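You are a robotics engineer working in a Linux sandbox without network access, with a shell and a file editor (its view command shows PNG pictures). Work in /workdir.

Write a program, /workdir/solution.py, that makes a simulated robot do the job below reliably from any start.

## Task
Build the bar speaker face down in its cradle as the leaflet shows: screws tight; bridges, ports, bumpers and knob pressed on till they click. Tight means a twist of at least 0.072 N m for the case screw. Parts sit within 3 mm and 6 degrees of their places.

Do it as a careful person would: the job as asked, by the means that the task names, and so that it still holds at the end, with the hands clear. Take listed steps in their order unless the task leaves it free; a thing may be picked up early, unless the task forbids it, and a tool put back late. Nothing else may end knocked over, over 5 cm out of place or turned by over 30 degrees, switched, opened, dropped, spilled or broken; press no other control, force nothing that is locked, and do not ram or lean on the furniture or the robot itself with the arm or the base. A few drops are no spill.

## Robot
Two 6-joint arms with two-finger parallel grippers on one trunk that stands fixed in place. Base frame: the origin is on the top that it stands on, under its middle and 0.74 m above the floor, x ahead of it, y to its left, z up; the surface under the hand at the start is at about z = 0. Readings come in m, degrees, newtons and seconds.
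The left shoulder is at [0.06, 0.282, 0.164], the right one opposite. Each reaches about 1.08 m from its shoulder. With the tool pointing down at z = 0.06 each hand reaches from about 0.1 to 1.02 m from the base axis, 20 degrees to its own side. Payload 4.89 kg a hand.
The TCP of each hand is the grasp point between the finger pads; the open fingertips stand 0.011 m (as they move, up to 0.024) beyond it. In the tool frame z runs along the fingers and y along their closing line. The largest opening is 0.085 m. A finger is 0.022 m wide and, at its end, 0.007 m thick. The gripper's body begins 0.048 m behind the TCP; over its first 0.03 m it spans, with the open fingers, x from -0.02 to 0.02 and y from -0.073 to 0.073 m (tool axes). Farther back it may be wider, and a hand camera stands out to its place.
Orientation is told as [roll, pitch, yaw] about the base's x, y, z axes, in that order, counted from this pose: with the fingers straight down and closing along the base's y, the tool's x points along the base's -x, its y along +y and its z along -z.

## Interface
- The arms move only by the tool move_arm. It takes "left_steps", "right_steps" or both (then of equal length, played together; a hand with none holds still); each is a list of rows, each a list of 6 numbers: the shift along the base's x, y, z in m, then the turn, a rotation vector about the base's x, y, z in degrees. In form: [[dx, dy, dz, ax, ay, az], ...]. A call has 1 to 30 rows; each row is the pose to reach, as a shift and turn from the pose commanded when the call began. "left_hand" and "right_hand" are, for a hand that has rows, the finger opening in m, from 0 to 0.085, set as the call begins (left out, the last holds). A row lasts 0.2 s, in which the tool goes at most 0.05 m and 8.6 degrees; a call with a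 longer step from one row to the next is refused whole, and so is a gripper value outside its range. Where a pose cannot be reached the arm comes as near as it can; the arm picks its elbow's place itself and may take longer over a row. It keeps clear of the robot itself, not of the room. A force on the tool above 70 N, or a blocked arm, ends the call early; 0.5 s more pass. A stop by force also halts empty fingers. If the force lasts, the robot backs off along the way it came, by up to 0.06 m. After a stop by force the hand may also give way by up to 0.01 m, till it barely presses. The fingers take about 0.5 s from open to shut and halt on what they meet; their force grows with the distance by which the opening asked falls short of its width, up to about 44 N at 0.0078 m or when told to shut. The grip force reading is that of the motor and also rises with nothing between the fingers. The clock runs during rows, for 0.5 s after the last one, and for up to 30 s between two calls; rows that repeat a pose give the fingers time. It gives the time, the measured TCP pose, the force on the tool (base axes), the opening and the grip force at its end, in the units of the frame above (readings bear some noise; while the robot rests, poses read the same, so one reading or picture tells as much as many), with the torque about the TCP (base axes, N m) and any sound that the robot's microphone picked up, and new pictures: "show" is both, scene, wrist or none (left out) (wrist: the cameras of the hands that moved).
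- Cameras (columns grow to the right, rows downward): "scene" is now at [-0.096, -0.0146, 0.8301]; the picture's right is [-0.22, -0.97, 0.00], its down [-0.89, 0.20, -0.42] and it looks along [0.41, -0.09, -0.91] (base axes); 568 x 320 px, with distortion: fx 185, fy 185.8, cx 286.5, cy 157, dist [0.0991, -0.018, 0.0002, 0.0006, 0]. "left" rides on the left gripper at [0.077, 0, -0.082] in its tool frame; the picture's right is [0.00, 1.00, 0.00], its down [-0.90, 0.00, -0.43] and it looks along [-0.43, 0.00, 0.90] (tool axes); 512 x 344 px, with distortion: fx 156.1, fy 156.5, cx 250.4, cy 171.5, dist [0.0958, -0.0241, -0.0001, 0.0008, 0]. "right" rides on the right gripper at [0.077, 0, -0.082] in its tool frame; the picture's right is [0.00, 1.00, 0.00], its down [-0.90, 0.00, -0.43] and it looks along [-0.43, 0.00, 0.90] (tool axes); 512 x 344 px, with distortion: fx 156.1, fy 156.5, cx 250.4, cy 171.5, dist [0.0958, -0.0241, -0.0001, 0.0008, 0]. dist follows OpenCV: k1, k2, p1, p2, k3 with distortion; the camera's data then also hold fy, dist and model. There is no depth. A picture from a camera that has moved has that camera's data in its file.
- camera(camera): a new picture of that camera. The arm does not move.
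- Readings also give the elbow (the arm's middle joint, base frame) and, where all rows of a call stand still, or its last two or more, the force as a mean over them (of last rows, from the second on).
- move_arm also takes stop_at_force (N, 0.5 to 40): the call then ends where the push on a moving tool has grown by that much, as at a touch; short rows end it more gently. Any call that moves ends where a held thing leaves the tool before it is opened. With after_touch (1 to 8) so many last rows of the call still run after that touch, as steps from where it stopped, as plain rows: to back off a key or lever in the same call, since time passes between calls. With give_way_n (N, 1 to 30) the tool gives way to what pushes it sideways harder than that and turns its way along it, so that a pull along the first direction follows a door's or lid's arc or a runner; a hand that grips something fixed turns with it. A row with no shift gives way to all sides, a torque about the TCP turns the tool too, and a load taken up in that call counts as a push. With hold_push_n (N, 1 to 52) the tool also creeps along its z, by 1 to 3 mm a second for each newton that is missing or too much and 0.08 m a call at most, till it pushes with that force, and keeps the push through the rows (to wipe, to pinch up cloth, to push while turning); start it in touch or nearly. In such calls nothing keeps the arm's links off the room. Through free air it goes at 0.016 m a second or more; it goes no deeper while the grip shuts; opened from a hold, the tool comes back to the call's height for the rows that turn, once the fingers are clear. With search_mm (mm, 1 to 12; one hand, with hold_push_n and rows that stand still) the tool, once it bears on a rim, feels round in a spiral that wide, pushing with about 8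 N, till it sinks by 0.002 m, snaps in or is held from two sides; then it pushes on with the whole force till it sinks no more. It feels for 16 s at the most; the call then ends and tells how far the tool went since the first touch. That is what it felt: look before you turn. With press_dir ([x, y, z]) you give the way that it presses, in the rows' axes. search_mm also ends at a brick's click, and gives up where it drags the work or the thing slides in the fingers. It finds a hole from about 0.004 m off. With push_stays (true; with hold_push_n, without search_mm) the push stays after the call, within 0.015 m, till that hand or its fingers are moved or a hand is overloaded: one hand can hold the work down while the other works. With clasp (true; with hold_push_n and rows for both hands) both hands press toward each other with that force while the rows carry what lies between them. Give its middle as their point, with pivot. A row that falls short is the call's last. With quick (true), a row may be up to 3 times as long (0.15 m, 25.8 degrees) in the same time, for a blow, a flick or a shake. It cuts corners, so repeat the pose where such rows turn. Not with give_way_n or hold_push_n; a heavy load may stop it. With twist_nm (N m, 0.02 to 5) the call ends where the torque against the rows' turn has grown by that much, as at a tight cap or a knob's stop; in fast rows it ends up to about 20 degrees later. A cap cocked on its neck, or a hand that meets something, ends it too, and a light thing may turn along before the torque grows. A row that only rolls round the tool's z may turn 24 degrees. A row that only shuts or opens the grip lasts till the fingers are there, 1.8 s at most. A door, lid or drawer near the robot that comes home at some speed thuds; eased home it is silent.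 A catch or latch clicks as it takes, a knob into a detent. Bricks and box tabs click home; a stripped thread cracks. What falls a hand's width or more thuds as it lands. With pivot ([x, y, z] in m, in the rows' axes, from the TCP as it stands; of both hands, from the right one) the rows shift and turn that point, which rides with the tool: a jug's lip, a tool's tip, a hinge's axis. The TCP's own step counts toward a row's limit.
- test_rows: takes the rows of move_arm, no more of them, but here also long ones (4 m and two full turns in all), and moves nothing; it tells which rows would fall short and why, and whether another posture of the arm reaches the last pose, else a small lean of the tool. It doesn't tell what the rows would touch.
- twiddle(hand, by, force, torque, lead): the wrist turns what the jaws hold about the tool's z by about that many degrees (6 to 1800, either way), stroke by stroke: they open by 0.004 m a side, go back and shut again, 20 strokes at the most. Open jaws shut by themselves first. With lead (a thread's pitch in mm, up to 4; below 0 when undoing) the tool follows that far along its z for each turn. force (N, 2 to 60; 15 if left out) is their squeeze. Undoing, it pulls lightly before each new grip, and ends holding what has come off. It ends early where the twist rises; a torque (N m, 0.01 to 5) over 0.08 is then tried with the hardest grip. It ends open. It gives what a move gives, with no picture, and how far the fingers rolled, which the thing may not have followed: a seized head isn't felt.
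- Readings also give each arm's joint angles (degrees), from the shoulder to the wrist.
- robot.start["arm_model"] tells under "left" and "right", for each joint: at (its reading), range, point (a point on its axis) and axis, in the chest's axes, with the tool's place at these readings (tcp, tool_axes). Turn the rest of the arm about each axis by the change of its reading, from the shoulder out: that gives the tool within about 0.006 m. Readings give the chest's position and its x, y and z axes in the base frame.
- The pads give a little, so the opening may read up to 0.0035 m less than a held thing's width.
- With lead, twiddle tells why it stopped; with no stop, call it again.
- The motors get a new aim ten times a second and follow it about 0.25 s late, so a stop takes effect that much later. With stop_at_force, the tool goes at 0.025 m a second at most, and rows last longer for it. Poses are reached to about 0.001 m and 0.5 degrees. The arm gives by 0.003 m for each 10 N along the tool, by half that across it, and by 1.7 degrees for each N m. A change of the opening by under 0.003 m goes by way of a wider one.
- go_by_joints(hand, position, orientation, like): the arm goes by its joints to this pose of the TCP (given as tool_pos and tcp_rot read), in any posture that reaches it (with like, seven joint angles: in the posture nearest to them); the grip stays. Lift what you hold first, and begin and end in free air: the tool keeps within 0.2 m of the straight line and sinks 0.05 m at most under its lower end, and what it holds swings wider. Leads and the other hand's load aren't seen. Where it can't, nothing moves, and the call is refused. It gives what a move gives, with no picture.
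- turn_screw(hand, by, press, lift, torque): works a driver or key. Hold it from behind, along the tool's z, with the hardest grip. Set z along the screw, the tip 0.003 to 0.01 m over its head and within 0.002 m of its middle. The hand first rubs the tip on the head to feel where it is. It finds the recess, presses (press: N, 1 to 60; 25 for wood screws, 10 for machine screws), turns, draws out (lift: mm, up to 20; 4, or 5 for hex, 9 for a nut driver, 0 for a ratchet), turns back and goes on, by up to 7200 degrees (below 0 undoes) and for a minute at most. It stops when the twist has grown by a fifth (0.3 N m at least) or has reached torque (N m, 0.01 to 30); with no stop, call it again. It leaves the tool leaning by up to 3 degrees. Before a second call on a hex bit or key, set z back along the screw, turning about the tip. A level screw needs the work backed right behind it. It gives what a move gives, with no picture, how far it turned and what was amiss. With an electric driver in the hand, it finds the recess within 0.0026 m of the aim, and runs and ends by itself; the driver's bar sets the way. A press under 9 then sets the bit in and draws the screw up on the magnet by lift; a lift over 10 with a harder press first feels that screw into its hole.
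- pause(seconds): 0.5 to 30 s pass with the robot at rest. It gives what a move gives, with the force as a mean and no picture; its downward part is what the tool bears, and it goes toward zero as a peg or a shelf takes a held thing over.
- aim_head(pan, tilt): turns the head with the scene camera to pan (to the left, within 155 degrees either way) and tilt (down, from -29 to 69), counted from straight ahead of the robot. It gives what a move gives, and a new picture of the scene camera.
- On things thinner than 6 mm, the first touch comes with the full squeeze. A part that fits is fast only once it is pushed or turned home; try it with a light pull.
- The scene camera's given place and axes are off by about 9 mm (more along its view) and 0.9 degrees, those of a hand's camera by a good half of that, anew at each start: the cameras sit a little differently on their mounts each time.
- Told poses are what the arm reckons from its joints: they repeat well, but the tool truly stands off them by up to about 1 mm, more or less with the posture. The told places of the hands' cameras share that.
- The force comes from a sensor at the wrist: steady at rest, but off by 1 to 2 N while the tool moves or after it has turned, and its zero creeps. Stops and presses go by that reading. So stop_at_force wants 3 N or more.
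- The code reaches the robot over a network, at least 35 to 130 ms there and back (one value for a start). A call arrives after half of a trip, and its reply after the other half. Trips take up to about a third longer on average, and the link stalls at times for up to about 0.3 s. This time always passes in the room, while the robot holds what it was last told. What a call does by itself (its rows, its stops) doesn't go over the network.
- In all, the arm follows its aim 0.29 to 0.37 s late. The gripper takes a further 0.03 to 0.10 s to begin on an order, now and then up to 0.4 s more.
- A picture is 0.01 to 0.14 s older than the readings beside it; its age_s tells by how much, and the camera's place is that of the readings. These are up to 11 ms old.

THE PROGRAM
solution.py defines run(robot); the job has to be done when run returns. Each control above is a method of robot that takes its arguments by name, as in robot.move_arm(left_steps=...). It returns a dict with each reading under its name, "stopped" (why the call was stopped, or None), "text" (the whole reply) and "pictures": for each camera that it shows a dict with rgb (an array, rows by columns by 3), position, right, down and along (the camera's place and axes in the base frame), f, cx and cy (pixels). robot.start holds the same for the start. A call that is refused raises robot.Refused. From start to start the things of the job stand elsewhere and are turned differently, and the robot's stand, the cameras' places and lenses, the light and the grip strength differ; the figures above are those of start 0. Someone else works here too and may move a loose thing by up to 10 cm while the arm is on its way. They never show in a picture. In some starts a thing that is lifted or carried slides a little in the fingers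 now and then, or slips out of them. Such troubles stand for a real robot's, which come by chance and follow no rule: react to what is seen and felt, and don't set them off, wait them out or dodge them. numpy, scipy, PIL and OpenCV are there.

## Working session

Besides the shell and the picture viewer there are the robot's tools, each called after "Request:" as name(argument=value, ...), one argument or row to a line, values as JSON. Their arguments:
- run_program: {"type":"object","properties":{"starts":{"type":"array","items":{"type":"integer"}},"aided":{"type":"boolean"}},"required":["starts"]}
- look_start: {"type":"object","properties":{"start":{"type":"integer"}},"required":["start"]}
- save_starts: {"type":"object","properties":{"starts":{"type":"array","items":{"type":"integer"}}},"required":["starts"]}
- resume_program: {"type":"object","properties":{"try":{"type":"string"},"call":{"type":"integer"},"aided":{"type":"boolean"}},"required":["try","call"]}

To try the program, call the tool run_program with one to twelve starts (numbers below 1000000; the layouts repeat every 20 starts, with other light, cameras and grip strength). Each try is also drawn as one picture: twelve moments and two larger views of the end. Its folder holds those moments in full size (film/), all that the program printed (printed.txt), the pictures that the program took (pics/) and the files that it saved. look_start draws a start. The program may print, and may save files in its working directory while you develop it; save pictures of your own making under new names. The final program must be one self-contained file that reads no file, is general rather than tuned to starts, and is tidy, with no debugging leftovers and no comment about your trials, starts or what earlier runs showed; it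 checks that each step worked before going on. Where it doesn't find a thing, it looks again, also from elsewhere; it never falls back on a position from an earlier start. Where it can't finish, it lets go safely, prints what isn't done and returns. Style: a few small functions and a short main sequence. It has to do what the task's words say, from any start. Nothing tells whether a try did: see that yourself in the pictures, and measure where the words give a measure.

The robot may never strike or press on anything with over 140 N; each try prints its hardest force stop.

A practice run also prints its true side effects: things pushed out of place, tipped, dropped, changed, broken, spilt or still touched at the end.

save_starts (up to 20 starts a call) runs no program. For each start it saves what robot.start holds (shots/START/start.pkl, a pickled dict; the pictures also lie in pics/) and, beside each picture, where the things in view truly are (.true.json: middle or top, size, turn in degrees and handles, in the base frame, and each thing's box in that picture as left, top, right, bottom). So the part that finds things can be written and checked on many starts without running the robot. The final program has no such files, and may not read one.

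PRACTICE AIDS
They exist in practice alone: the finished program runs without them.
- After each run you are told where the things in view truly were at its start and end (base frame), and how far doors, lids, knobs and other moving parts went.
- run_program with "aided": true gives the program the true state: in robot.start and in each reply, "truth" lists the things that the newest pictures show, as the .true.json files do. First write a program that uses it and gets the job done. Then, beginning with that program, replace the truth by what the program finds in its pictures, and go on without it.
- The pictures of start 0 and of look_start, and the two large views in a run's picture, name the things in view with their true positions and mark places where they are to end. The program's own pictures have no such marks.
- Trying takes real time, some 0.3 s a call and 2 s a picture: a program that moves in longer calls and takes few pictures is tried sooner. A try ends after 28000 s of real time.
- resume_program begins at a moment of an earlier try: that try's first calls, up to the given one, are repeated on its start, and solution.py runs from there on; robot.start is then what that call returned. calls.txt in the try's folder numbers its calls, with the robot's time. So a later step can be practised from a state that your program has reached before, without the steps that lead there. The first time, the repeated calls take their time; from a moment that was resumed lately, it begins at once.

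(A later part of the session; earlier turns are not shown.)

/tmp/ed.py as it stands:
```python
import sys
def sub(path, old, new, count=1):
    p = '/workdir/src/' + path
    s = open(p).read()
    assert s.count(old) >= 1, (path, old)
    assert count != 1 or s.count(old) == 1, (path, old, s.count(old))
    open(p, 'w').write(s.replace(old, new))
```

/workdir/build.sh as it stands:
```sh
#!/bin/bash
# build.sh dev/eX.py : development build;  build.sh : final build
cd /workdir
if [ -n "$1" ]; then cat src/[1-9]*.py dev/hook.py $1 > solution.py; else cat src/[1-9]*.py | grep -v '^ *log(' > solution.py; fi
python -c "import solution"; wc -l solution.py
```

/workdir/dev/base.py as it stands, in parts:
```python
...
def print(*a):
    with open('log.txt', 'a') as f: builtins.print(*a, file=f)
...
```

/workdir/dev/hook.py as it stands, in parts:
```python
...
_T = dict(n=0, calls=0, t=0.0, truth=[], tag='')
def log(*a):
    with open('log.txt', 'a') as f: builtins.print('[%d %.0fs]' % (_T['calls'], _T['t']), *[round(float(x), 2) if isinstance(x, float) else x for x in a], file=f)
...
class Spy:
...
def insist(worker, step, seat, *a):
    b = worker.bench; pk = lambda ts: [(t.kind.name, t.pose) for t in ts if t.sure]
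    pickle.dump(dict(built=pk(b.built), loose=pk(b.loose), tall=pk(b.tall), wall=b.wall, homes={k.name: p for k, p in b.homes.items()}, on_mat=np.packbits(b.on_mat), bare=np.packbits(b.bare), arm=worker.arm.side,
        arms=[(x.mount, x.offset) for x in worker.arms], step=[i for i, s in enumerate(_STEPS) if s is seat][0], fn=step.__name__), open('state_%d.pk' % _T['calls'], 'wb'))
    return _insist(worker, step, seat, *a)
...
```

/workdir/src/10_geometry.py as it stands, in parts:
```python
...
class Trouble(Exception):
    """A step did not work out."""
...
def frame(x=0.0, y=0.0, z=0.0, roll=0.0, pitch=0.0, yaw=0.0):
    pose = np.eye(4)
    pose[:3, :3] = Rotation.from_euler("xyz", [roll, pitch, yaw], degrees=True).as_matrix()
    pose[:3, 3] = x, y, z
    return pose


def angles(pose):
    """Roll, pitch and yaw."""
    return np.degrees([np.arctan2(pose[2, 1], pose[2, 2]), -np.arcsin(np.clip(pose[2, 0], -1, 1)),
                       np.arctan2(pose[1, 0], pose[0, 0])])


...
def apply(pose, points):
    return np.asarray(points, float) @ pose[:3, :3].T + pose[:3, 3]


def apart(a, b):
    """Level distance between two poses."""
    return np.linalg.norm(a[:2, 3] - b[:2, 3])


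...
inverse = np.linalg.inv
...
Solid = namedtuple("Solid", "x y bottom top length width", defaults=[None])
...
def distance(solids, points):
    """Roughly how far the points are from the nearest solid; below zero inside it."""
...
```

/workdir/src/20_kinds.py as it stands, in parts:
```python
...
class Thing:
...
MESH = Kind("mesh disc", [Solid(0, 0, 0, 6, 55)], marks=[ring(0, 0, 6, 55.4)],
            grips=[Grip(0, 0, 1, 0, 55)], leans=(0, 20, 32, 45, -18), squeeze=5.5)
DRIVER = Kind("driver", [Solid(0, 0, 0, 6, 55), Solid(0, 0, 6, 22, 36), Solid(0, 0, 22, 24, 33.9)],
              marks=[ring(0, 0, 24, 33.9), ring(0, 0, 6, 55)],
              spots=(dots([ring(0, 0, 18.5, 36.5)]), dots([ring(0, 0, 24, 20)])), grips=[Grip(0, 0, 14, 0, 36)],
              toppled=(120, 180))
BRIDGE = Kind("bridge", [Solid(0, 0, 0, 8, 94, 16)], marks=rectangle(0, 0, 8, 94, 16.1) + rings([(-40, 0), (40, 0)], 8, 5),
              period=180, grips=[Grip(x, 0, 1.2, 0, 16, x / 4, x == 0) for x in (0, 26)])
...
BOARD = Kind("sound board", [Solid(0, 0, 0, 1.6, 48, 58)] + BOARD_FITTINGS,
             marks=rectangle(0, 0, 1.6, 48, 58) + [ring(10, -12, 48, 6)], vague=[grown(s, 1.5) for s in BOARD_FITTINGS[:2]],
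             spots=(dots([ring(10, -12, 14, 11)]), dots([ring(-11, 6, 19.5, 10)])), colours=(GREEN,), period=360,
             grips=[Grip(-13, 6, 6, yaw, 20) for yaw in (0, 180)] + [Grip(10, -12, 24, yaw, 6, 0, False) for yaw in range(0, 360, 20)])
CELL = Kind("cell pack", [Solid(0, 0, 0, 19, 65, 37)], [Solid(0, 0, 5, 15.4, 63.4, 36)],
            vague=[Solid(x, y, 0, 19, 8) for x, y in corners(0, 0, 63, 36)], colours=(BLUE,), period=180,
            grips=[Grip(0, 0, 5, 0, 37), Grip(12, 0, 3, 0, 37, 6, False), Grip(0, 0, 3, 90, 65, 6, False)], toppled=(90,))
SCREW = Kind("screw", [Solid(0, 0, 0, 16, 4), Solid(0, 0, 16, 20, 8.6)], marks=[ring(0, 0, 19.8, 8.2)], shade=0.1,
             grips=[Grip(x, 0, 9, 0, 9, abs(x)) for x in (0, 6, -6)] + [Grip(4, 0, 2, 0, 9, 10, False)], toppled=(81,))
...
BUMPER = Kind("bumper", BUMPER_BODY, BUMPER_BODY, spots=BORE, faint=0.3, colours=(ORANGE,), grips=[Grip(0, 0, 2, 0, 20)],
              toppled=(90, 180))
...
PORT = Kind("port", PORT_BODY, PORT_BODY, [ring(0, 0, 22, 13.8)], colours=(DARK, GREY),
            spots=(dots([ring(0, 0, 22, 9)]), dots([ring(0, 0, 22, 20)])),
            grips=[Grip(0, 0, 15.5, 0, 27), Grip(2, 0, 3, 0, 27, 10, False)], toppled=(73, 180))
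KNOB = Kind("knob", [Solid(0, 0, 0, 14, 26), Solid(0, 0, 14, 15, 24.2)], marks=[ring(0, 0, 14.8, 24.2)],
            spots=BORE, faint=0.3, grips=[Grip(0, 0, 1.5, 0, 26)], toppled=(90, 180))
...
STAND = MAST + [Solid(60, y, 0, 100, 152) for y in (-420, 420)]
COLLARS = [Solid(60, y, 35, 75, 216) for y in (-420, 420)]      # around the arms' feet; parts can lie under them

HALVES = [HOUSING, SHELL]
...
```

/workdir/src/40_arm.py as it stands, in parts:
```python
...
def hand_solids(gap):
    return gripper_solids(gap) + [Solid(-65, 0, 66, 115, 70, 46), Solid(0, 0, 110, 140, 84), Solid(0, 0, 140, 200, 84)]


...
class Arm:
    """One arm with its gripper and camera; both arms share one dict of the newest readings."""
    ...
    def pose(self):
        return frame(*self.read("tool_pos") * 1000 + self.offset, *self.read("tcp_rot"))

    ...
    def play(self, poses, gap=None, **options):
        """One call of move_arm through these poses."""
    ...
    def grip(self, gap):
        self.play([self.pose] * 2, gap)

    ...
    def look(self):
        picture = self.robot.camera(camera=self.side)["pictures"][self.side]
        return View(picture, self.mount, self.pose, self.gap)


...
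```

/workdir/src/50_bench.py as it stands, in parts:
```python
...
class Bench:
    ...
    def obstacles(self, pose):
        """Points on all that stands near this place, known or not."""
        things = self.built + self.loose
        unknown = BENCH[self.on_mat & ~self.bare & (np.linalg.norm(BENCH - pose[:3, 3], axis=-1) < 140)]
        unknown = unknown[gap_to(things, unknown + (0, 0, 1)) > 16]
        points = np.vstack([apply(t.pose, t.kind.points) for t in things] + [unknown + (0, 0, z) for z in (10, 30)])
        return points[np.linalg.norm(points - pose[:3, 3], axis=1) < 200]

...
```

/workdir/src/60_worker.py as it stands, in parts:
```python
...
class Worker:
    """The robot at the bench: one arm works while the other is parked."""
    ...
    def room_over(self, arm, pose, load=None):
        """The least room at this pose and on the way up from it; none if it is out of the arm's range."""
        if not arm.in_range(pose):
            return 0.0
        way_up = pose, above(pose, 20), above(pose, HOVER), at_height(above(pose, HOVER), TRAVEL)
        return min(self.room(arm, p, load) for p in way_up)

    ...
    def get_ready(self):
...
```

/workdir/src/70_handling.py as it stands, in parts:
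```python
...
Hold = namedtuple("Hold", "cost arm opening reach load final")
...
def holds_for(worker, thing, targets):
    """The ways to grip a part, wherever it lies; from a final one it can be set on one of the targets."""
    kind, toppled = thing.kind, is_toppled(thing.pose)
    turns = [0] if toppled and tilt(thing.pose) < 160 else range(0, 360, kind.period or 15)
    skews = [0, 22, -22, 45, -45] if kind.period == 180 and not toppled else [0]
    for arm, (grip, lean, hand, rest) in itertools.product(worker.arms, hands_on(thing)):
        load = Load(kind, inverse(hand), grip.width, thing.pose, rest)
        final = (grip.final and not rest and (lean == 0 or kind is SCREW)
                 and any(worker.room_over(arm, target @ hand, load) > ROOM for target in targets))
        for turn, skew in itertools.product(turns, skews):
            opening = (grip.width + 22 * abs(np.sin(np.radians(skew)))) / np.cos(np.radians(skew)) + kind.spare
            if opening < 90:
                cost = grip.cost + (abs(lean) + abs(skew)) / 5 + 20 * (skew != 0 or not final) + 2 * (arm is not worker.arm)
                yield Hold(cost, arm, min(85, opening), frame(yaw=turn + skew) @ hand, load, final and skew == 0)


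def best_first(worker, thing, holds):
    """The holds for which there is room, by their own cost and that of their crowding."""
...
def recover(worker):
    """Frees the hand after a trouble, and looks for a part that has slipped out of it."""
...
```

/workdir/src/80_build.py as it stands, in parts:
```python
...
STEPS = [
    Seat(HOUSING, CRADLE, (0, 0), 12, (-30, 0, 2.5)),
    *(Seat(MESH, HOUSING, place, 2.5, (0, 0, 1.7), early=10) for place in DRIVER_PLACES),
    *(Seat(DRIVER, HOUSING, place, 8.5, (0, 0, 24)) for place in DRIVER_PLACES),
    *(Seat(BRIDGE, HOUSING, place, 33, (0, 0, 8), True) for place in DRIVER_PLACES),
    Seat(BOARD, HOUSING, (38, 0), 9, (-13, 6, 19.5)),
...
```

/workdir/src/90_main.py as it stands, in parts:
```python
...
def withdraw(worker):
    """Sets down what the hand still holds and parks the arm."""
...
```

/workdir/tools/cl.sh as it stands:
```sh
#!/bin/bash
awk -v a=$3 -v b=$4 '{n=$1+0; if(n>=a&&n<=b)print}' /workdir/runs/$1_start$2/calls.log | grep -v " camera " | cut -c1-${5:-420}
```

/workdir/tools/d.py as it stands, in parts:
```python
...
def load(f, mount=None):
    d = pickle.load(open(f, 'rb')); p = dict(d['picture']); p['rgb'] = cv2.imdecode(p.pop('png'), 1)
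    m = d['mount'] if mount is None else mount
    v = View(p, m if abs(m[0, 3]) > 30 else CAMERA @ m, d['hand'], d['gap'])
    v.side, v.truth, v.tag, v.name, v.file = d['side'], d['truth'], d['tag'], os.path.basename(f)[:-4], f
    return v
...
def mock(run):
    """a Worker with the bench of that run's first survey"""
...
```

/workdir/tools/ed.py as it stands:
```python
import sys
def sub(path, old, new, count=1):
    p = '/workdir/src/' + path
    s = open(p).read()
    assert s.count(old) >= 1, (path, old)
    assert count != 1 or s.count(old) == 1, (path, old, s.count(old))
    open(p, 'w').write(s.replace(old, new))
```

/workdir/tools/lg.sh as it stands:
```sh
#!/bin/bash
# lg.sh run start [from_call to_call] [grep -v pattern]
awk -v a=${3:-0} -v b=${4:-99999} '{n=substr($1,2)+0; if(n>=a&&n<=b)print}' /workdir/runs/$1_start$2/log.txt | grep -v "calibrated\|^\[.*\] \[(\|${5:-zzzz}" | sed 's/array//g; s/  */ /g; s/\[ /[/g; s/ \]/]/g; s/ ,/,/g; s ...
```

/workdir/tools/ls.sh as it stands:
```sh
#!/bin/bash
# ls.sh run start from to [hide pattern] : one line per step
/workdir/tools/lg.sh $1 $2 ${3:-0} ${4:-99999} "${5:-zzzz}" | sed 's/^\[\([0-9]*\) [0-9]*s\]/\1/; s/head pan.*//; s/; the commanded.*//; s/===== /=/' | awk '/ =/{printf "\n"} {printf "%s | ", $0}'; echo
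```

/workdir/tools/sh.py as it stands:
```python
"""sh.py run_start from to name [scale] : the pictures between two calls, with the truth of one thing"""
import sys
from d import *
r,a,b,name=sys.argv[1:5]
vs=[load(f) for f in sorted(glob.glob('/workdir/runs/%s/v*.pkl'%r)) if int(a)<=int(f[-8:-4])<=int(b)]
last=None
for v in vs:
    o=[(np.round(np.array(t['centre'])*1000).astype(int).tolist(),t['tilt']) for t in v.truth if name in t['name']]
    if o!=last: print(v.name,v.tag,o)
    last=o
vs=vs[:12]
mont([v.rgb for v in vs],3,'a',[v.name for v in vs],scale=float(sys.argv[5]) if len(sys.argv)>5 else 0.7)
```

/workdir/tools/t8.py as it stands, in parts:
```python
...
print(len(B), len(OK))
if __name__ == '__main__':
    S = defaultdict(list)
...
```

Request:
run_program(
  starts=[130,131,136,137,139],
  aided=true,
)

```text
start 130: the program ran to its end; ended at 191 s after 135 calls; force stops 0; side effects: none; picture: runs/033_start130/film.png
truly, at the start (base frame, m): front housing middle [0.418, 0.013, 0.022], turned -92.0 degrees; steel mesh disc middle [0.211, 0.286, 0.003], turned -96.0 degrees; bar driver middle [0.571, 0.361, 0.012], turned -122.0 degrees; steel mesh disc middle [0.226, 0.528, 0.003], turned -68.0 degrees; bar driver middle [0.131, 0.078, 0.012], turned 51.0 degrees; blue cell pack middle [0.443, 0.227, 0.01], turned -9.0 degrees; sound board middle [0.526, 0.513, 0.024], turned -113.0 degrees; rear shell middle [0.413, -0.285, 0.019], turned 3.0 degrees; driver bridge middle [0.471, 0.351, 0.004], turned -87.0 degrees; driver bridge middle [0.425, 0.318, 0.004], turned -96.0 degrees; case screw middle [0.34, -0.203, 0.01], turned 141.0 degrees; bass port middle [0.323, 0.472, 0.011], turned -74.0 degrees; rubber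 bumper middle [0.06, 0.314, 0.006], turned -147.0 degrees; bass port middle [0.338, 0.255, 0.011], turned 85.0 degrees; rubber bumper middle [0.279, 0.308, 0.006], turned -150.0 degrees; ribbed knob middle [0.367, 0.352, 0.008], turned 36.0 degrees
truly, at the end (base frame, m): front housing middle [0.418, 0.013, 0.022], turned -92.0 degrees; steel mesh disc middle [0.211, 0.286, 0.003], turned -96.0 degrees; bar driver middle [0.571, 0.361, 0.012], turned -122.0 degrees; steel mesh disc middle [0.226, 0.528, 0.003], turned -68.0 degrees; bar driver middle [0.131, 0.078, 0.012], turned 51.0 degrees; blue cell pack middle [0.443, 0.227, 0.01], turned -9.0 degrees; sound board middle [0.526, 0.513, 0.024], turned -113.0 degrees; rear shell middle [0.413, -0.285, 0.019], turned 3.0 degrees; driver bridge middle [0.471, 0.351, 0.004], turned -87.0 degrees; driver bridge middle [0.425, 0.318, 0.004], turned -96.0 degrees; bass port middle [0.323, 0.472, 0.011], turned -74.0 degrees; rubber bumper middle [0.06, 0.314, 0.006], turned -147.0 degrees; bass port middle [0.338, 0.255, 0.011], turned 85.0 degrees; rubber bumper middle [0.279, 0.308, 0.006], turned -150.0 degrees; ribbed knob middle [0.367, 0.352, 0.008], turned 36.0 degrees; medium coil middle [0.28, -0.875, 0.011], turned -90.0 degrees

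start 131: the program ran to its end; ended at 224 s after 166 calls; force stops 0; side effects: none; picture: runs/033_start131/film.png
truly, at the start (base frame, m): front housing middle [0.448, 0.007, 0.022], turned -91.0 degrees; steel mesh disc middle [0.519, 0.447, 0.003], turned 163.0 degrees; bar driver middle [0.109, 0.189, 0.012], turned 22.0 degrees; steel mesh disc middle [0.46, 0.28, 0.003], turned 101.0 degrees; bar driver middle [0.248, 0.416, 0.012], turned -89.0 degrees; blue cell pack middle [0.34, 0.389, 0.01], turned 73.0 degrees; sound board middle [0.371, 0.294, 0.024], turned 66.0 degrees; rear shell middle [0.318, -0.284, 0.019], turned 1.0 degrees; driver bridge middle [0.109, 0.311, 0.004], turned -151.0 degrees; driver bridge middle [0.552, 0.294, 0.004], turned 116.0 degrees; case screw middle [0.253, -0.2, 0.01], turned 12.0 degrees; bass port middle [0.212, 0.263, 0.011], turned -116.0 degrees; rubber bumper middle [0.277, 0.268, 0.006], turned -78.0 degrees; bass port middle [0.439, 0.42, 0.011], turned -86.0 degrees; rubber bumper middle [0.252, 0.563, 0.006], turned -4.0 degrees; ribbed knob middle [0.165, 0.549, 0.008], turned -58.0 degrees
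truly, at the end (base frame, m): front housing middle [0.448, 0.007, 0.022], turned -91.0 degrees; steel mesh disc middle [0.519, 0.447, 0.003], turned 163.0 degrees; bar driver middle [0.109, 0.189, 0.012], turned 22.0 degrees; steel mesh disc middle [0.46, 0.28, 0.003], turned 101.0 degrees; bar driver middle [0.248, 0.416, 0.012], turned -89.0 degrees; blue cell pack middle [0.34, 0.389, 0.01], turned 73.0 degrees; sound board middle [0.371, 0.294, 0.024], turned 66.0 degrees; rear shell middle [0.318, -0.284, 0.019], turned 1.0 degrees; driver bridge middle [0.091, 0.297, 0.004], turned -156.0 degrees; driver bridge middle [0.552, 0.294, 0.004], turned 116.0 degrees; case screw middle [0.089, -0.079, 0.01], turned 172.0 degrees; bass port middle [0.212, 0.263, 0.011], turned -116.0 degrees; rubber bumper middle [0.277, 0.268, 0.006], turned -78.0 degrees; bass port middle [0.439, 0.42, 0.011], turned -86.0 degrees; rubber bumper middle [0.252, 0.563, 0.006], turned -4.0 degrees; ribbed knob middle [0.165, 0.549, 0.008], turned -58.0 degrees

start 136: the program ran to its end; ended at 358 s after 245 calls; force stops 0; side effects: none; picture: runs/033_start136/film.png
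truly, at the start (base frame, m): front housing middle [0.444, 0.004, 0.022], turned -88.0 degrees; steel mesh disc middle [0.252, 0.521, 0.003], turned 172.0 degrees; bar driver middle [0.288, 0.44, 0.012], turned -1.0 degrees; steel mesh disc middle [-0.004, 0.164, 0.003], turned 10.0 degrees; bar driver middle [0.232, 0.318, 0.012], turned 3.0 degrees; blue cell pack middle [0.433, 0.431, 0.01], turned -67.0 degrees; sound board middle [0.095, 0.141, 0.024], turned 112.0 degrees; rear shell middle [0.399, -0.275, 0.019], turned -1.0 degrees; driver bridge middle [0.612, 0.322, 0.004], turned -39.0 degrees; driver bridge middle [0.499, 0.338, 0.004], turned 13.0 degrees; case screw middle [0.389, -0.512, 0.01], turned 104.0 degrees; bass port middle [0.219, 0.415, 0.011], turned -126.0 degrees; rubber bumper middle [0.155, 0.497, 0.006], turned -17.0 degrees; bass port middle [0.013, 0.296, 0.011], turned -98.0 degrees; rubber bumper middle [0.356, 0.292, 0.006], turned 113.0 degrees; ribbed knob middle [0.43, 0.525, 0.008], turned -101.0 degrees
truly, at the end (base frame, m): front housing middle [0.444, 0.004, 0.022], turned -88.0 degrees; steel mesh disc middle [0.252, 0.521, 0.003], turned 172.0 degrees; bar driver middle [0.288, 0.44, 0.012], turned -1.0 degrees; steel mesh disc middle [-0.004, 0.164, 0.003], turned 10.0 degrees; bar driver middle [0.232, 0.318, 0.012], turned 3.0 degrees; blue cell pack middle [0.433, 0.431, 0.01], turned -67.0 degrees; sound board middle [0.092, 0.146, 0.024], turned 112.0 degrees; rear shell middle [0.399, -0.275, 0.019], turned -1.0 degrees; driver bridge middle [0.612, 0.322, 0.004], turned -39.0 degrees; driver bridge middle [0.499, 0.338, 0.004], turned 13.0 degrees; case screw middle [0.133, -0.114, 0.01], turned 25.0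 degrees; bass port middle [0.219, 0.415, 0.011], turned -126.0 degrees; rubber bumper middle [0.424, 0.252, 0.006], turned 43.0 degrees; bass port middle [0.013, 0.296, 0.011], turned -98.0 degrees; rubber bumper middle [0.356, 0.292, 0.006], turned 113.0 degrees; ribbed knob middle [0.43, 0.525, 0.008], turned -101.0 degrees

start 137: the program ran to its end; ended at 215 s after 152 calls; force stops 0; side effects: none; picture: runs/033_start137/film.png
truly, at the start (base frame, m): front housing middle [0.443, 0.029, 0.022], turned -92.0 degrees; steel mesh disc middle [0.088, 0.101, 0.003], turned 142.0 degrees; bar driver middle [0.388, 0.267, 0.012], turned -84.0 degrees; bar driver middle [0.417, 0.346, 0.012], turned -180.0 degrees; blue cell pack middle [0.137, 0.299, 0.01], turned 6.0 degrees; sound board middle [0.352, 0.427, 0.024], turned -24.0 degrees; rear shell middle [0.399, -0.277, 0.019], turned -2.0 degrees; driver bridge middle [0.506, 0.275, 0.004], turned 26.0 degrees; driver bridge middle [0.542, 0.401, 0.004], turned 88.0 degrees; case screw middle [0.377, -0.186, 0.01], turned -21.0 degrees; rubber bumper middle [0.172, 0.142, 0.006], turned -170.0 degrees; bass port middle [0.266, 0.443, 0.011], turned 174.0 degrees; rubber bumper middle [0.633, 0.265, 0.006], turned -2.0 degrees; ribbed knob middle [0.471, 0.453, 0.008], turned -73.0 degrees; leaflet middle [0.621, 0.015, 0.133], turned -92.0 degrees
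truly, at the end (base frame, m): front housing middle [0.443, 0.029, 0.022], turned -92.0 degrees; steel mesh disc middle [0.088, 0.101, 0.003], turned 142.0 degrees; bar driver middle [0.388, 0.267, 0.012], turned -84.0 degrees; steel mesh disc middle [0.16, 0.036, 0.003], turned -145.0 degrees; bar driver middle [0.417, 0.346, 0.012], turned -180.0 degrees; blue cell pack middle [0.137, 0.299, 0.01], turned 6.0 degrees; sound board middle [0.352, 0.427, 0.024], turned -24.0 degrees; rear shell middle [0.399, -0.277, 0.019], turned -2.0 degrees; driver bridge middle [0.506, 0.275, 0.004], turned 26.0 degrees; driver bridge middle [0.542, 0.401, 0.004], turned 88.0 degrees; bass port middle [0.4, 0.516, 0.011], turned -81.0 degrees; rubber bumper middle [0.172, 0.142, 0.006], turned -170.0 degrees; bass port middle [0.266, 0.443, 0.011], turned 174.0 degrees; rubber bumper middle [0.633, 0.265, 0.006], turned -2.0 degrees; ribbed knob middle [0.471, 0.453, 0.008], turned -73.0 degrees; medium coil middle [0.28, -0.875, 0.011], turned -90.0 degrees

start 139: the program ran to its end; ended at 215 s after 151 calls; force stops 0; side effects: none; picture: runs/033_start139/film.png
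truly, at the start (base frame, m): front housing middle [0.427, 0.061, 0.022], turned -88.0 degrees; steel mesh disc middle [0.424, 0.549, 0.003], turned 151.0 degrees; bar driver middle [0.191, 0.482, 0.012], turned -152.0 degrees; steel mesh disc middle [0.239, 0.374, 0.003], turned 95.0 degrees; bar driver middle [0.123, 0.114, 0.012], turned -93.0 degrees; blue cell pack middle [0.407, 0.292, 0.01], turned -93.0 degrees; sound board middle [0.153, 0.283, 0.024], turned 133.0 degrees; rear shell middle [0.371, -0.296, 0.019], turned 0.0 degrees; driver bridge middle [0.577, 0.359, 0.004], turned 174.0 degrees; driver bridge middle [0.531, 0.424, 0.004], turned 153.0 degrees; case screw middle [0.461, -0.434, 0.01], turned -95.0 degrees; bass port middle [0.504, 0.283, 0.011], turned -140.0 degrees; rubber bumper middle [0.045, 0.31, 0.006], turned 49.0 degrees; bass port middle [0.29, 0.44, 0.011], turned -17.0 degrees; rubber bumper middle [0.293, 0.492, 0.006], turned 103.0 degrees; ribbed knob middle [0.414, 0.436, 0.008], turned -151.0 degrees
truly, at the end (base frame, m): front housing middle [0.427, 0.061, 0.022], turned -88.0 degrees; steel mesh disc middle [0.424, 0.549, 0.003], turned 151.0 degrees; bar driver middle [0.191, 0.482, 0.012], turned -152.0 degrees; steel mesh disc middle [0.239, 0.374, 0.003], turned 95.0 degrees; bar driver middle [0.123, 0.114, 0.012], turned -93.0 degrees; blue cell pack middle [0.407, 0.292, 0.01], turned -93.0 degrees; sound board middle [0.153, 0.283, 0.024], turned 133.0 degrees; rear shell middle [0.371, -0.296, 0.019], turned 0.0 degrees; driver bridge middle [0.577, 0.359, 0.004], turned 174.0 degrees; driver bridge middle [0.531, 0.424, 0.004], turned 153.0 degrees; bass port middle [0.504, 0.283, 0.011], turned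 -140.0 degrees; rubber bumper middle [0.328, 0.276, 0.006], turned -146.0 degrees; bass port middle [0.29, 0.44, 0.011], turned -17.0 degrees; rubber bumper middle [0.293, 0.492, 0.006], turned 103.0 degrees; ribbed knob middle [0.414, 0.436, 0.008], turned -151.0 degrees; medium coil middle [0.28, -0.875, 0.011], turned -90.0 degrees
```

```bash
cd /workdir; for s in 130 131 136 137 139; do tools/ls.sh 033 $s 112 9999 "seen\|half\|TRUE"; grep -h "robot's body)\|blocked\|out of reach" runs/033_start$s/calls.log | cut -c1-250; done
```

```text
117 =near bumper [60.57 314.06 8.5] False | 132 identify bumper [61. 314. 8.] 5 score 1.34 [60.2 314.2 8.5] tilt 0 | 132 TROUBLE the bumper is out of reach | 

117 =near bridge [109.24 310.3 4.] False | 129 identify bridge [109. 310. 4.] 4 score 1.44 [108.9 310.2 4.] tilt 0 | 131 hold bridge [109. 310.] left cost 121.6 [60. -16.] False | 138 gripped 8.5 0.0 | 139 MISSED | 163 identify bridge [91. 297. 4.] 5 score 1.45 [90.7 297.1 4.] tilt 0 | 163 TROUBLE the bridge is not where it was | 

117 =near bumper [155.04 497.03 8.5] True | 119 hold bumper [155. 497.] left cost 37.8 [45. 31.] False | 126 gripped 19.9 24.3 | 127 in hand ([-2.4 0.1 2. -1.1 0.] 1.0) | 133 set aside [424. 252.] 0 | 
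133 =near screw [186.29 -462.19 18.] True | 139 hold screw [186. -462.] right cost 37.9 [45. -15.] False | 146 gripped 9.2 15.2 | 147 in hand ([-0.4 -0.2 -0.4 -0.1 -0.] 0.74) | 154 set aside [160. -36.] 0 | 
154 =near screw [124.89 -303.46 18.] True | 156 hold screw [125. -303.] right cost 35.4 [45. 60.] False | 163 gripped 8.7 16.6 | 164 in hand ([-0.1 -0. -0.1 0. -0.] 0.61) | 170 set aside [424. -468.] 0 | 
170 =near screw [147.02 -524.61 18.] False | 185 identify screw [147. -525. 18.] 5 score 0.15 [142.9 -518.6 4.8] tilt 81 | 
185 =near port [13.68 295.05 18.] False | 206 identify port [14. 295. 18.] 3 score 1.13 [13.2 295.2 18.] tilt 0 | 214 hold port [13. 295.] left cost 55.7 [60. -59.] False | 220 MET SOMETHING 40.9 0.1 | 221 MISSED | 242 identify port [12. 295. 18.] 4 score 1.13 [12.5 295. 18.] tilt 0 | 242 TROUBLE the port is not where it was | 

117 =near port [151.92 503.15 18.] True | 119 hold port [152. 503.] left cost 40.5 [60. 42.] False | 126 gripped 24.8 20.4 | 127 in hand ([2.7 0.3 -2.2 12. 0.] 0.79) | 133 set aside [400. 516.] 0 | 
133 =near mesh disc [190.79 427.28 3.] True | 135 hold mesh disc [191. 427.] left cost 34.0 [45. 9.] False | 142 gripped 54.5 19.9 | 143 in hand ([-0.2 0.5 -0.6 -0.4 0.1] 0.93) | 149 set aside [160. 36.] 0 | 

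117 =near bumper [45.4 309.34 8.5] False | 132 identify bumper [45. 309. 8.] 5 score 1.33 [44.3 308.9 8.5] tilt 0 | 134 hold bumper [44. 309.] left cost 44.9 [60. -75.] False | 141 gripped 19.5 22.0 | 142 in hand ([-1.2 -0.3 0.9 -1.7 0.] 0.79) | 148 set aside [328. 276.] 0 | 
```

```bash
cd /workdir/tools; sed -i 's/Solid(60, y, 35, 75, 216)/Solid(60, y, 36, 75, 204)/' ../src/20_kinds.py; python sh.py 033_start136 180 245 board | head; ./cl.sh 033 136 214 222 230; python - <<'EOF'
from d import *
vs = [load('/workdir/runs/033_start131/v0%d.pkl' % i) for i in (132, 134)]
for v in vs: print(v.hand[:3,3], [(t['centre'], t.get('turn')) for t in v.truth if 'bridge' in t['name']])
EOF
./cl.sh 033 131 135 139 200; ls ../runs/033_start136/film | head -20
```

```text
v0182 look_from [([95, 141, 24], 0)]
v0224 look_from [([92, 146, 24], 0)]
214 319.2 l  travel<<genexpr> {'steps': 14, 'hand': 0.077} [0.0541,0.2282,0.1249]|[-0.1,60.2,-59.8]|F[5.2,1.2,1.1]|mean force: [3.89,0.62,1.09]|M[-0.26,0.28,0.46]|gap0.0776|G0.0
216 320.6 l  pick_up<run {'steps': 3} [0.0533,0.2283,0.0585]|[0.2,59.6,-59.0]|F[5.0,1.3,1.4]|M[-0.31,0.29,0.43]|gap0.0776|G0.0
218 322.0 l  grip<pick_up {'steps': 2, 'hand': 0.041} [0.0532,0.2284,0.0585]|[0.2,59.6,-59.0]|F[4.7,1.6,1.3]|mean force: [4.82,1.37,1.39]|M[-0.31,0.27,0.43]|gap0.0409|G0.0
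219 323.7 l  feel_down<pick_up {'steps': 14, 'stop_at_force': 6} [0.0471,0.2377,0.0513]|[0.2,59.5,-59.0]|F[-0.1,-0.1,0.2]|M[-0.05,-0.03,0.0]|gap0.0409|G0.1|stopped in row 5 (left hand): TOUCH
220 325.0 l  feel_down<pick_up {'steps': 28, 'stop_at_force': 4} [0.0468,0.2388,0.0506]|[0.1,59.4,-59.3]|F[0.3,-0.3,0.0]|M[0.01,0.03,0.02]|gap0.0409|G0.1|stopped in row 4 (left hand): TOUCH
221 326.1 l  grip<pick_up {'steps': 2, 'hand': 0.041} [0.0469,0.2391,0.0506]|[-0.1,59.7,-59.4]|F[0.4,-0.1,0.2]|mean force: [0.45,-0.21,0.07]|M[-0.01,0.0,0.04]|gap0.0409|G0.0
222 326.1 l test_rows <genexpr><can_follow {'steps': 8} every row is in reach
[209.52 280.25 124.9 ] [([0.109, 0.311, 0.004], None), ([0.552, 0.294, 0.004], None)]
[206.22 282.35  56.5 ] [([0.109, 0.311, 0.004], None), ([0.552, 0.294, 0.004], None)]
135 180.2 l  grip<pick_up {'steps': 2, 'hand': 0.0586} [0.206,0.2826,0.057]|[0.2,60.1,-15.8]|F[0.7,1.0,0.8]|mean force: [0.65,1.21,0.79]|M[-0.11,-0.03,0.16]|gap0.0592|G0.2
136 183.7 l  feel_down<pick_up {'steps': 14, 'stop_at_force': 6} [0.1574,0.2969,0.0266]|[0.2,60.2,-15.8]|F[1.0,-0.2,-0.4]|M[0.03,0.1,0.02]|gap0.0592|G0.0
137 185.3 l  feel_down<pick_up {'steps': 4, 'stop_at_force': 4} [0.1531,0.2972,0.0234]|[-0.6,59.9,-17.1]|F[-0.6,-0.6,-0.2]|M[0.04,-0.01,-0.09]|gap0.0592|G0.1|stopped in row 4 (left hand): TOUCH
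138 186.8 l  grip<pick_up {'steps': 2, 'hand': 0.009} [0.1532,0.2973,0.0238]|[0.0,59.5,-16.5]|F[-0.5,-0.2,-0.2]|mean force: [-0.53,-0.32,0.11]|M[0.03,0.0,-0.04]|gap0.0085|G0.0
139 188.1 l  grip<pick_up {'steps': 2, 'hand': 0.0586} [0.1532,0.2973,0.0238]|[0.0,59.5,-16.5]|F[-1.0,-0.3,-0.2]|mean force: [-0.63,-0.22,-0.15]|M[0.03,-0.04,-0.07]|gap0.0587|G0.0
00_0s.png
01_22s.png
02_48s.png
03_70s.png
04_89s.png
05_110s.png
06_140s.png
07_167s.png
08_200s.png
09_242s.png
10_311s.png
11_358s.png
```

```bash
cd /workdir/tools; cat > p.py <<'EOF'
from ed import sub
sub('40_arm.py', 'Solid(0, 0, 110, 140, 84), Solid(0, 0, 140, 200, 84)]', 'Solid(0, 0, 78, 140, 106), Solid(0, 0, 140, 200, 106)]')
sub('70_handling.py', '''                yield Hold(cost, arm, min(85, opening), frame(yaw=turn + skew) @ hand, load, final and skew == 0)''',
'''                reach = frame(yaw=turn) @ frame(grip.x, yaw=skew) @ frame(-grip.x) @ hand
                yield Hold(cost, arm, min(85, opening), reach, load, final and skew == 0)''')
EOF
python p.py; cat > t13.py <<'EOF'
from d import *
def show(w, t, n=2):
    t0 = time.time(); hs = list(itertools.islice(best_first(w, t, holds_for(w, t, [])), n))
    if not hs: print(t.kind.name, t.pose[:2, 3].round(), 'NONE')
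    for h in hs:
        p = t.pose @ h.reach; room = w.room_over(h.arm, p, replace(h.load, pose=inverse(h.reach), width=h.opening))
        print(t.kind.name, t.pose[:2, 3].round(), angles(t.pose)[2].round(), h.arm.side, '%.1f' % h.cost, angles(p)[1:].round(), 'open %.0f room %.0f' % (h.opening, room), 'clear %.0f' % distance(hand_solids(h.opening), apply(inverse(p), w.bench.obstacles(t.pose))).min(), '%.1fs' % (time.time() - t0))
if __name__ == '__main__':
  for r, k, p in [(130, BUMPER, (60, 314, 0)), (131, BRIDGE, (109, 311, -151)), (136, PORT, (13, 296, 0)), (137, MESH, (54, 62, 0))]:
    w = mock('033_start%d' % r); t = Thing(k, frame(*p[:2], yaw=p[2])); w.bench.loose = [x for x in w.bench.loose if apart(x.pose, t.pose) > 60] + [t]; w.bench.bare[:] = True
    show(w, t, 3)
  for k, r in [(BUMPER, 104), (KNOB, 108), (PORT, 108), (SCREW, 100), (MESH, 122), (DRIVER, 122), (BOARD, 128), (CELL, 116), (BRIDGE, 112)]:
    for yaw in ([0] if not k.period else [0, 45, 90] if k.period == 180 else [0, 90, 180, 270]):
        t = Thing(k, frame(60 + r + (k.period == 180) * (90 - yaw) / 5, 420, yaw=yaw)); w.bench.loose = [t]; show(w, t, 1)
EOF
python t13.py
```

```text
bumper [ 60. 314.] 0.0 left 42.4 [ 60. -75.] open 34 room 7 clear 7 0.4s
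bridge [109. 311.] -151.0 left 65.5 [ 60. -16.] open 59 room 6 clear 2 0.4s
bridge [109. 311.] -151.0 right 70.9 [ 60. -16.] open 59 room 6 clear 2 0.4s
port [ 13. 296.] 0.0 left 33.4 [  45. -120.] open 41 room 16 clear 7 0.5s
port [ 13. 296.] 0.0 right 34.5 [-18.  75.] open 41 room 12 clear 7 0.5s
port [ 13. 296.] 0.0 right 35.7 [-18.  60.] open 41 room 10 clear 7 0.5s
mesh disc [54. 62.] 0.0 left 35.5 [ -18. -105.] open 69 room 6 clear 7 0.5s
mesh disc [54. 62.] 0.0 left 35.8 [ -18. -120.] open 69 room 5 clear 7 0.5s
mesh disc [54. 62.] 0.0 right 44.9 [45. 45.] open 69 room 6 clear 7 0.5s
bumper [164. 420.] 0.0 left 41.8 [60.  0.] open 34 room 8 clear 7 0.3s
knob [168. 420.] 0.0 left 40.5 [60.  0.] open 40 room 9 clear 7 0.3s
port [168. 420.] 0.0 left 50.8 [60.  0.] open 41 room 9 clear 7 0.5s
screw [160. 420.] 0.0 left 52.1 [60.  0.] open 23 room 8 clear 7 1.1s
mesh disc [182. 420.] 0.0 left 36.3 [ 45. -15.] open 69 room 11 clear 7 0.2s
driver [182. 420.] 0.0 left 38.7 [45.  0.] open 50 room 8 clear 7 0.3s
sound board [188. 420.] 0.0 left 35.0 [ 45. -60.] open 20 room 13 clear 7 0.3s
sound board [188. 420.] NONE
sound board [188. 420.] 180.0 left 42.7 [60. -0.] open 20 room 7 clear 7 0.3s
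sound board [188. 420.] -90.0 left 44.6 [ 60. -10.] open 20 room 5 clear 5 0.2s
cell pack [194. 420.] 0.0 left 33.0 [45.  0.] open 51 room 17 clear 7 0.1s
cell pack [185. 420.] 45.0 left 47.1 [45.  0.] open 85 room 9 clear 6 0.2s
cell pack [176. 420.] 90.0 left 42.5 [60. -0.] open 79 room 16 clear 7 0.2s
bridge [190. 420.] 0.0 left 39.7 [45.  0.] open 30 room 7 clear 7 0.2s
bridge [181. 420.] 45.0 left 42.5 [60. 45.] open 30 room 7 clear 7 0.2s
bridge [172. 420.] 90.0 left 58.8 [60. 45.] open 59 room 6 clear 9 0.2s
```

```bash
cd /workdir; cat > dev/e27.py <<'EOF'

import os
_follow = Arm.follow
def run(robot):
    worker = Worker(Spy(robot)); rng = np.random.default_rng(int(os.getcwd().split('start')[-1])); n = [0]
    def follow(arm, poses, gap=None, rest=0):
        load = worker.load
        if load and sys._getframe(1).f_code.co_name == 'travel' and len(poses) > 6 and n[0] < 1 and rng.random() < (0.1 if load.kind in HALVES else 0.35):
            n[0] += 1; k = int(rng.integers(2, len(poses) - 2))
            _follow(arm, poses[:k]); arm.play(poses[k:k + 2], load.width + 5); arm.grip(load.width - load.kind.squeeze)
            raise Trouble('INJECTED')
        _follow(arm, poses, gap, rest)
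    Arm.follow = follow
    def truth(kind): return [(*(np.array(t['centre']) * 1000).round().astype(int).tolist(), t['tilt']) for t in _T['truth'] if t['name'].split()[-1] == kind.name.split()[-1] and 'centre' in t]
    try:
        worker.get_ready()
        for seat in STEPS:
            n[0] = 0
            try:
                insist(worker, install, seat, 4)
                if n[0]: worker.arm.look(); log('NOTE done', truth(seat.kind))
            except Trouble as t:
                log('NOTE GAVE UP', t, truth(seat.kind)); print('GAVE UP', t)
                if seat.kind in HALVES or worker.arm.knocks > 1: break
                try: recover(worker)
                except Trouble as t: log('NOTE STUCK', t); break
        withdraw(worker)
    except Exception: log('CRASH', traceback.format_exc()); print('CRASH')
EOF
./build.sh dev/e27.py
```

```text
1758 solution.py
```

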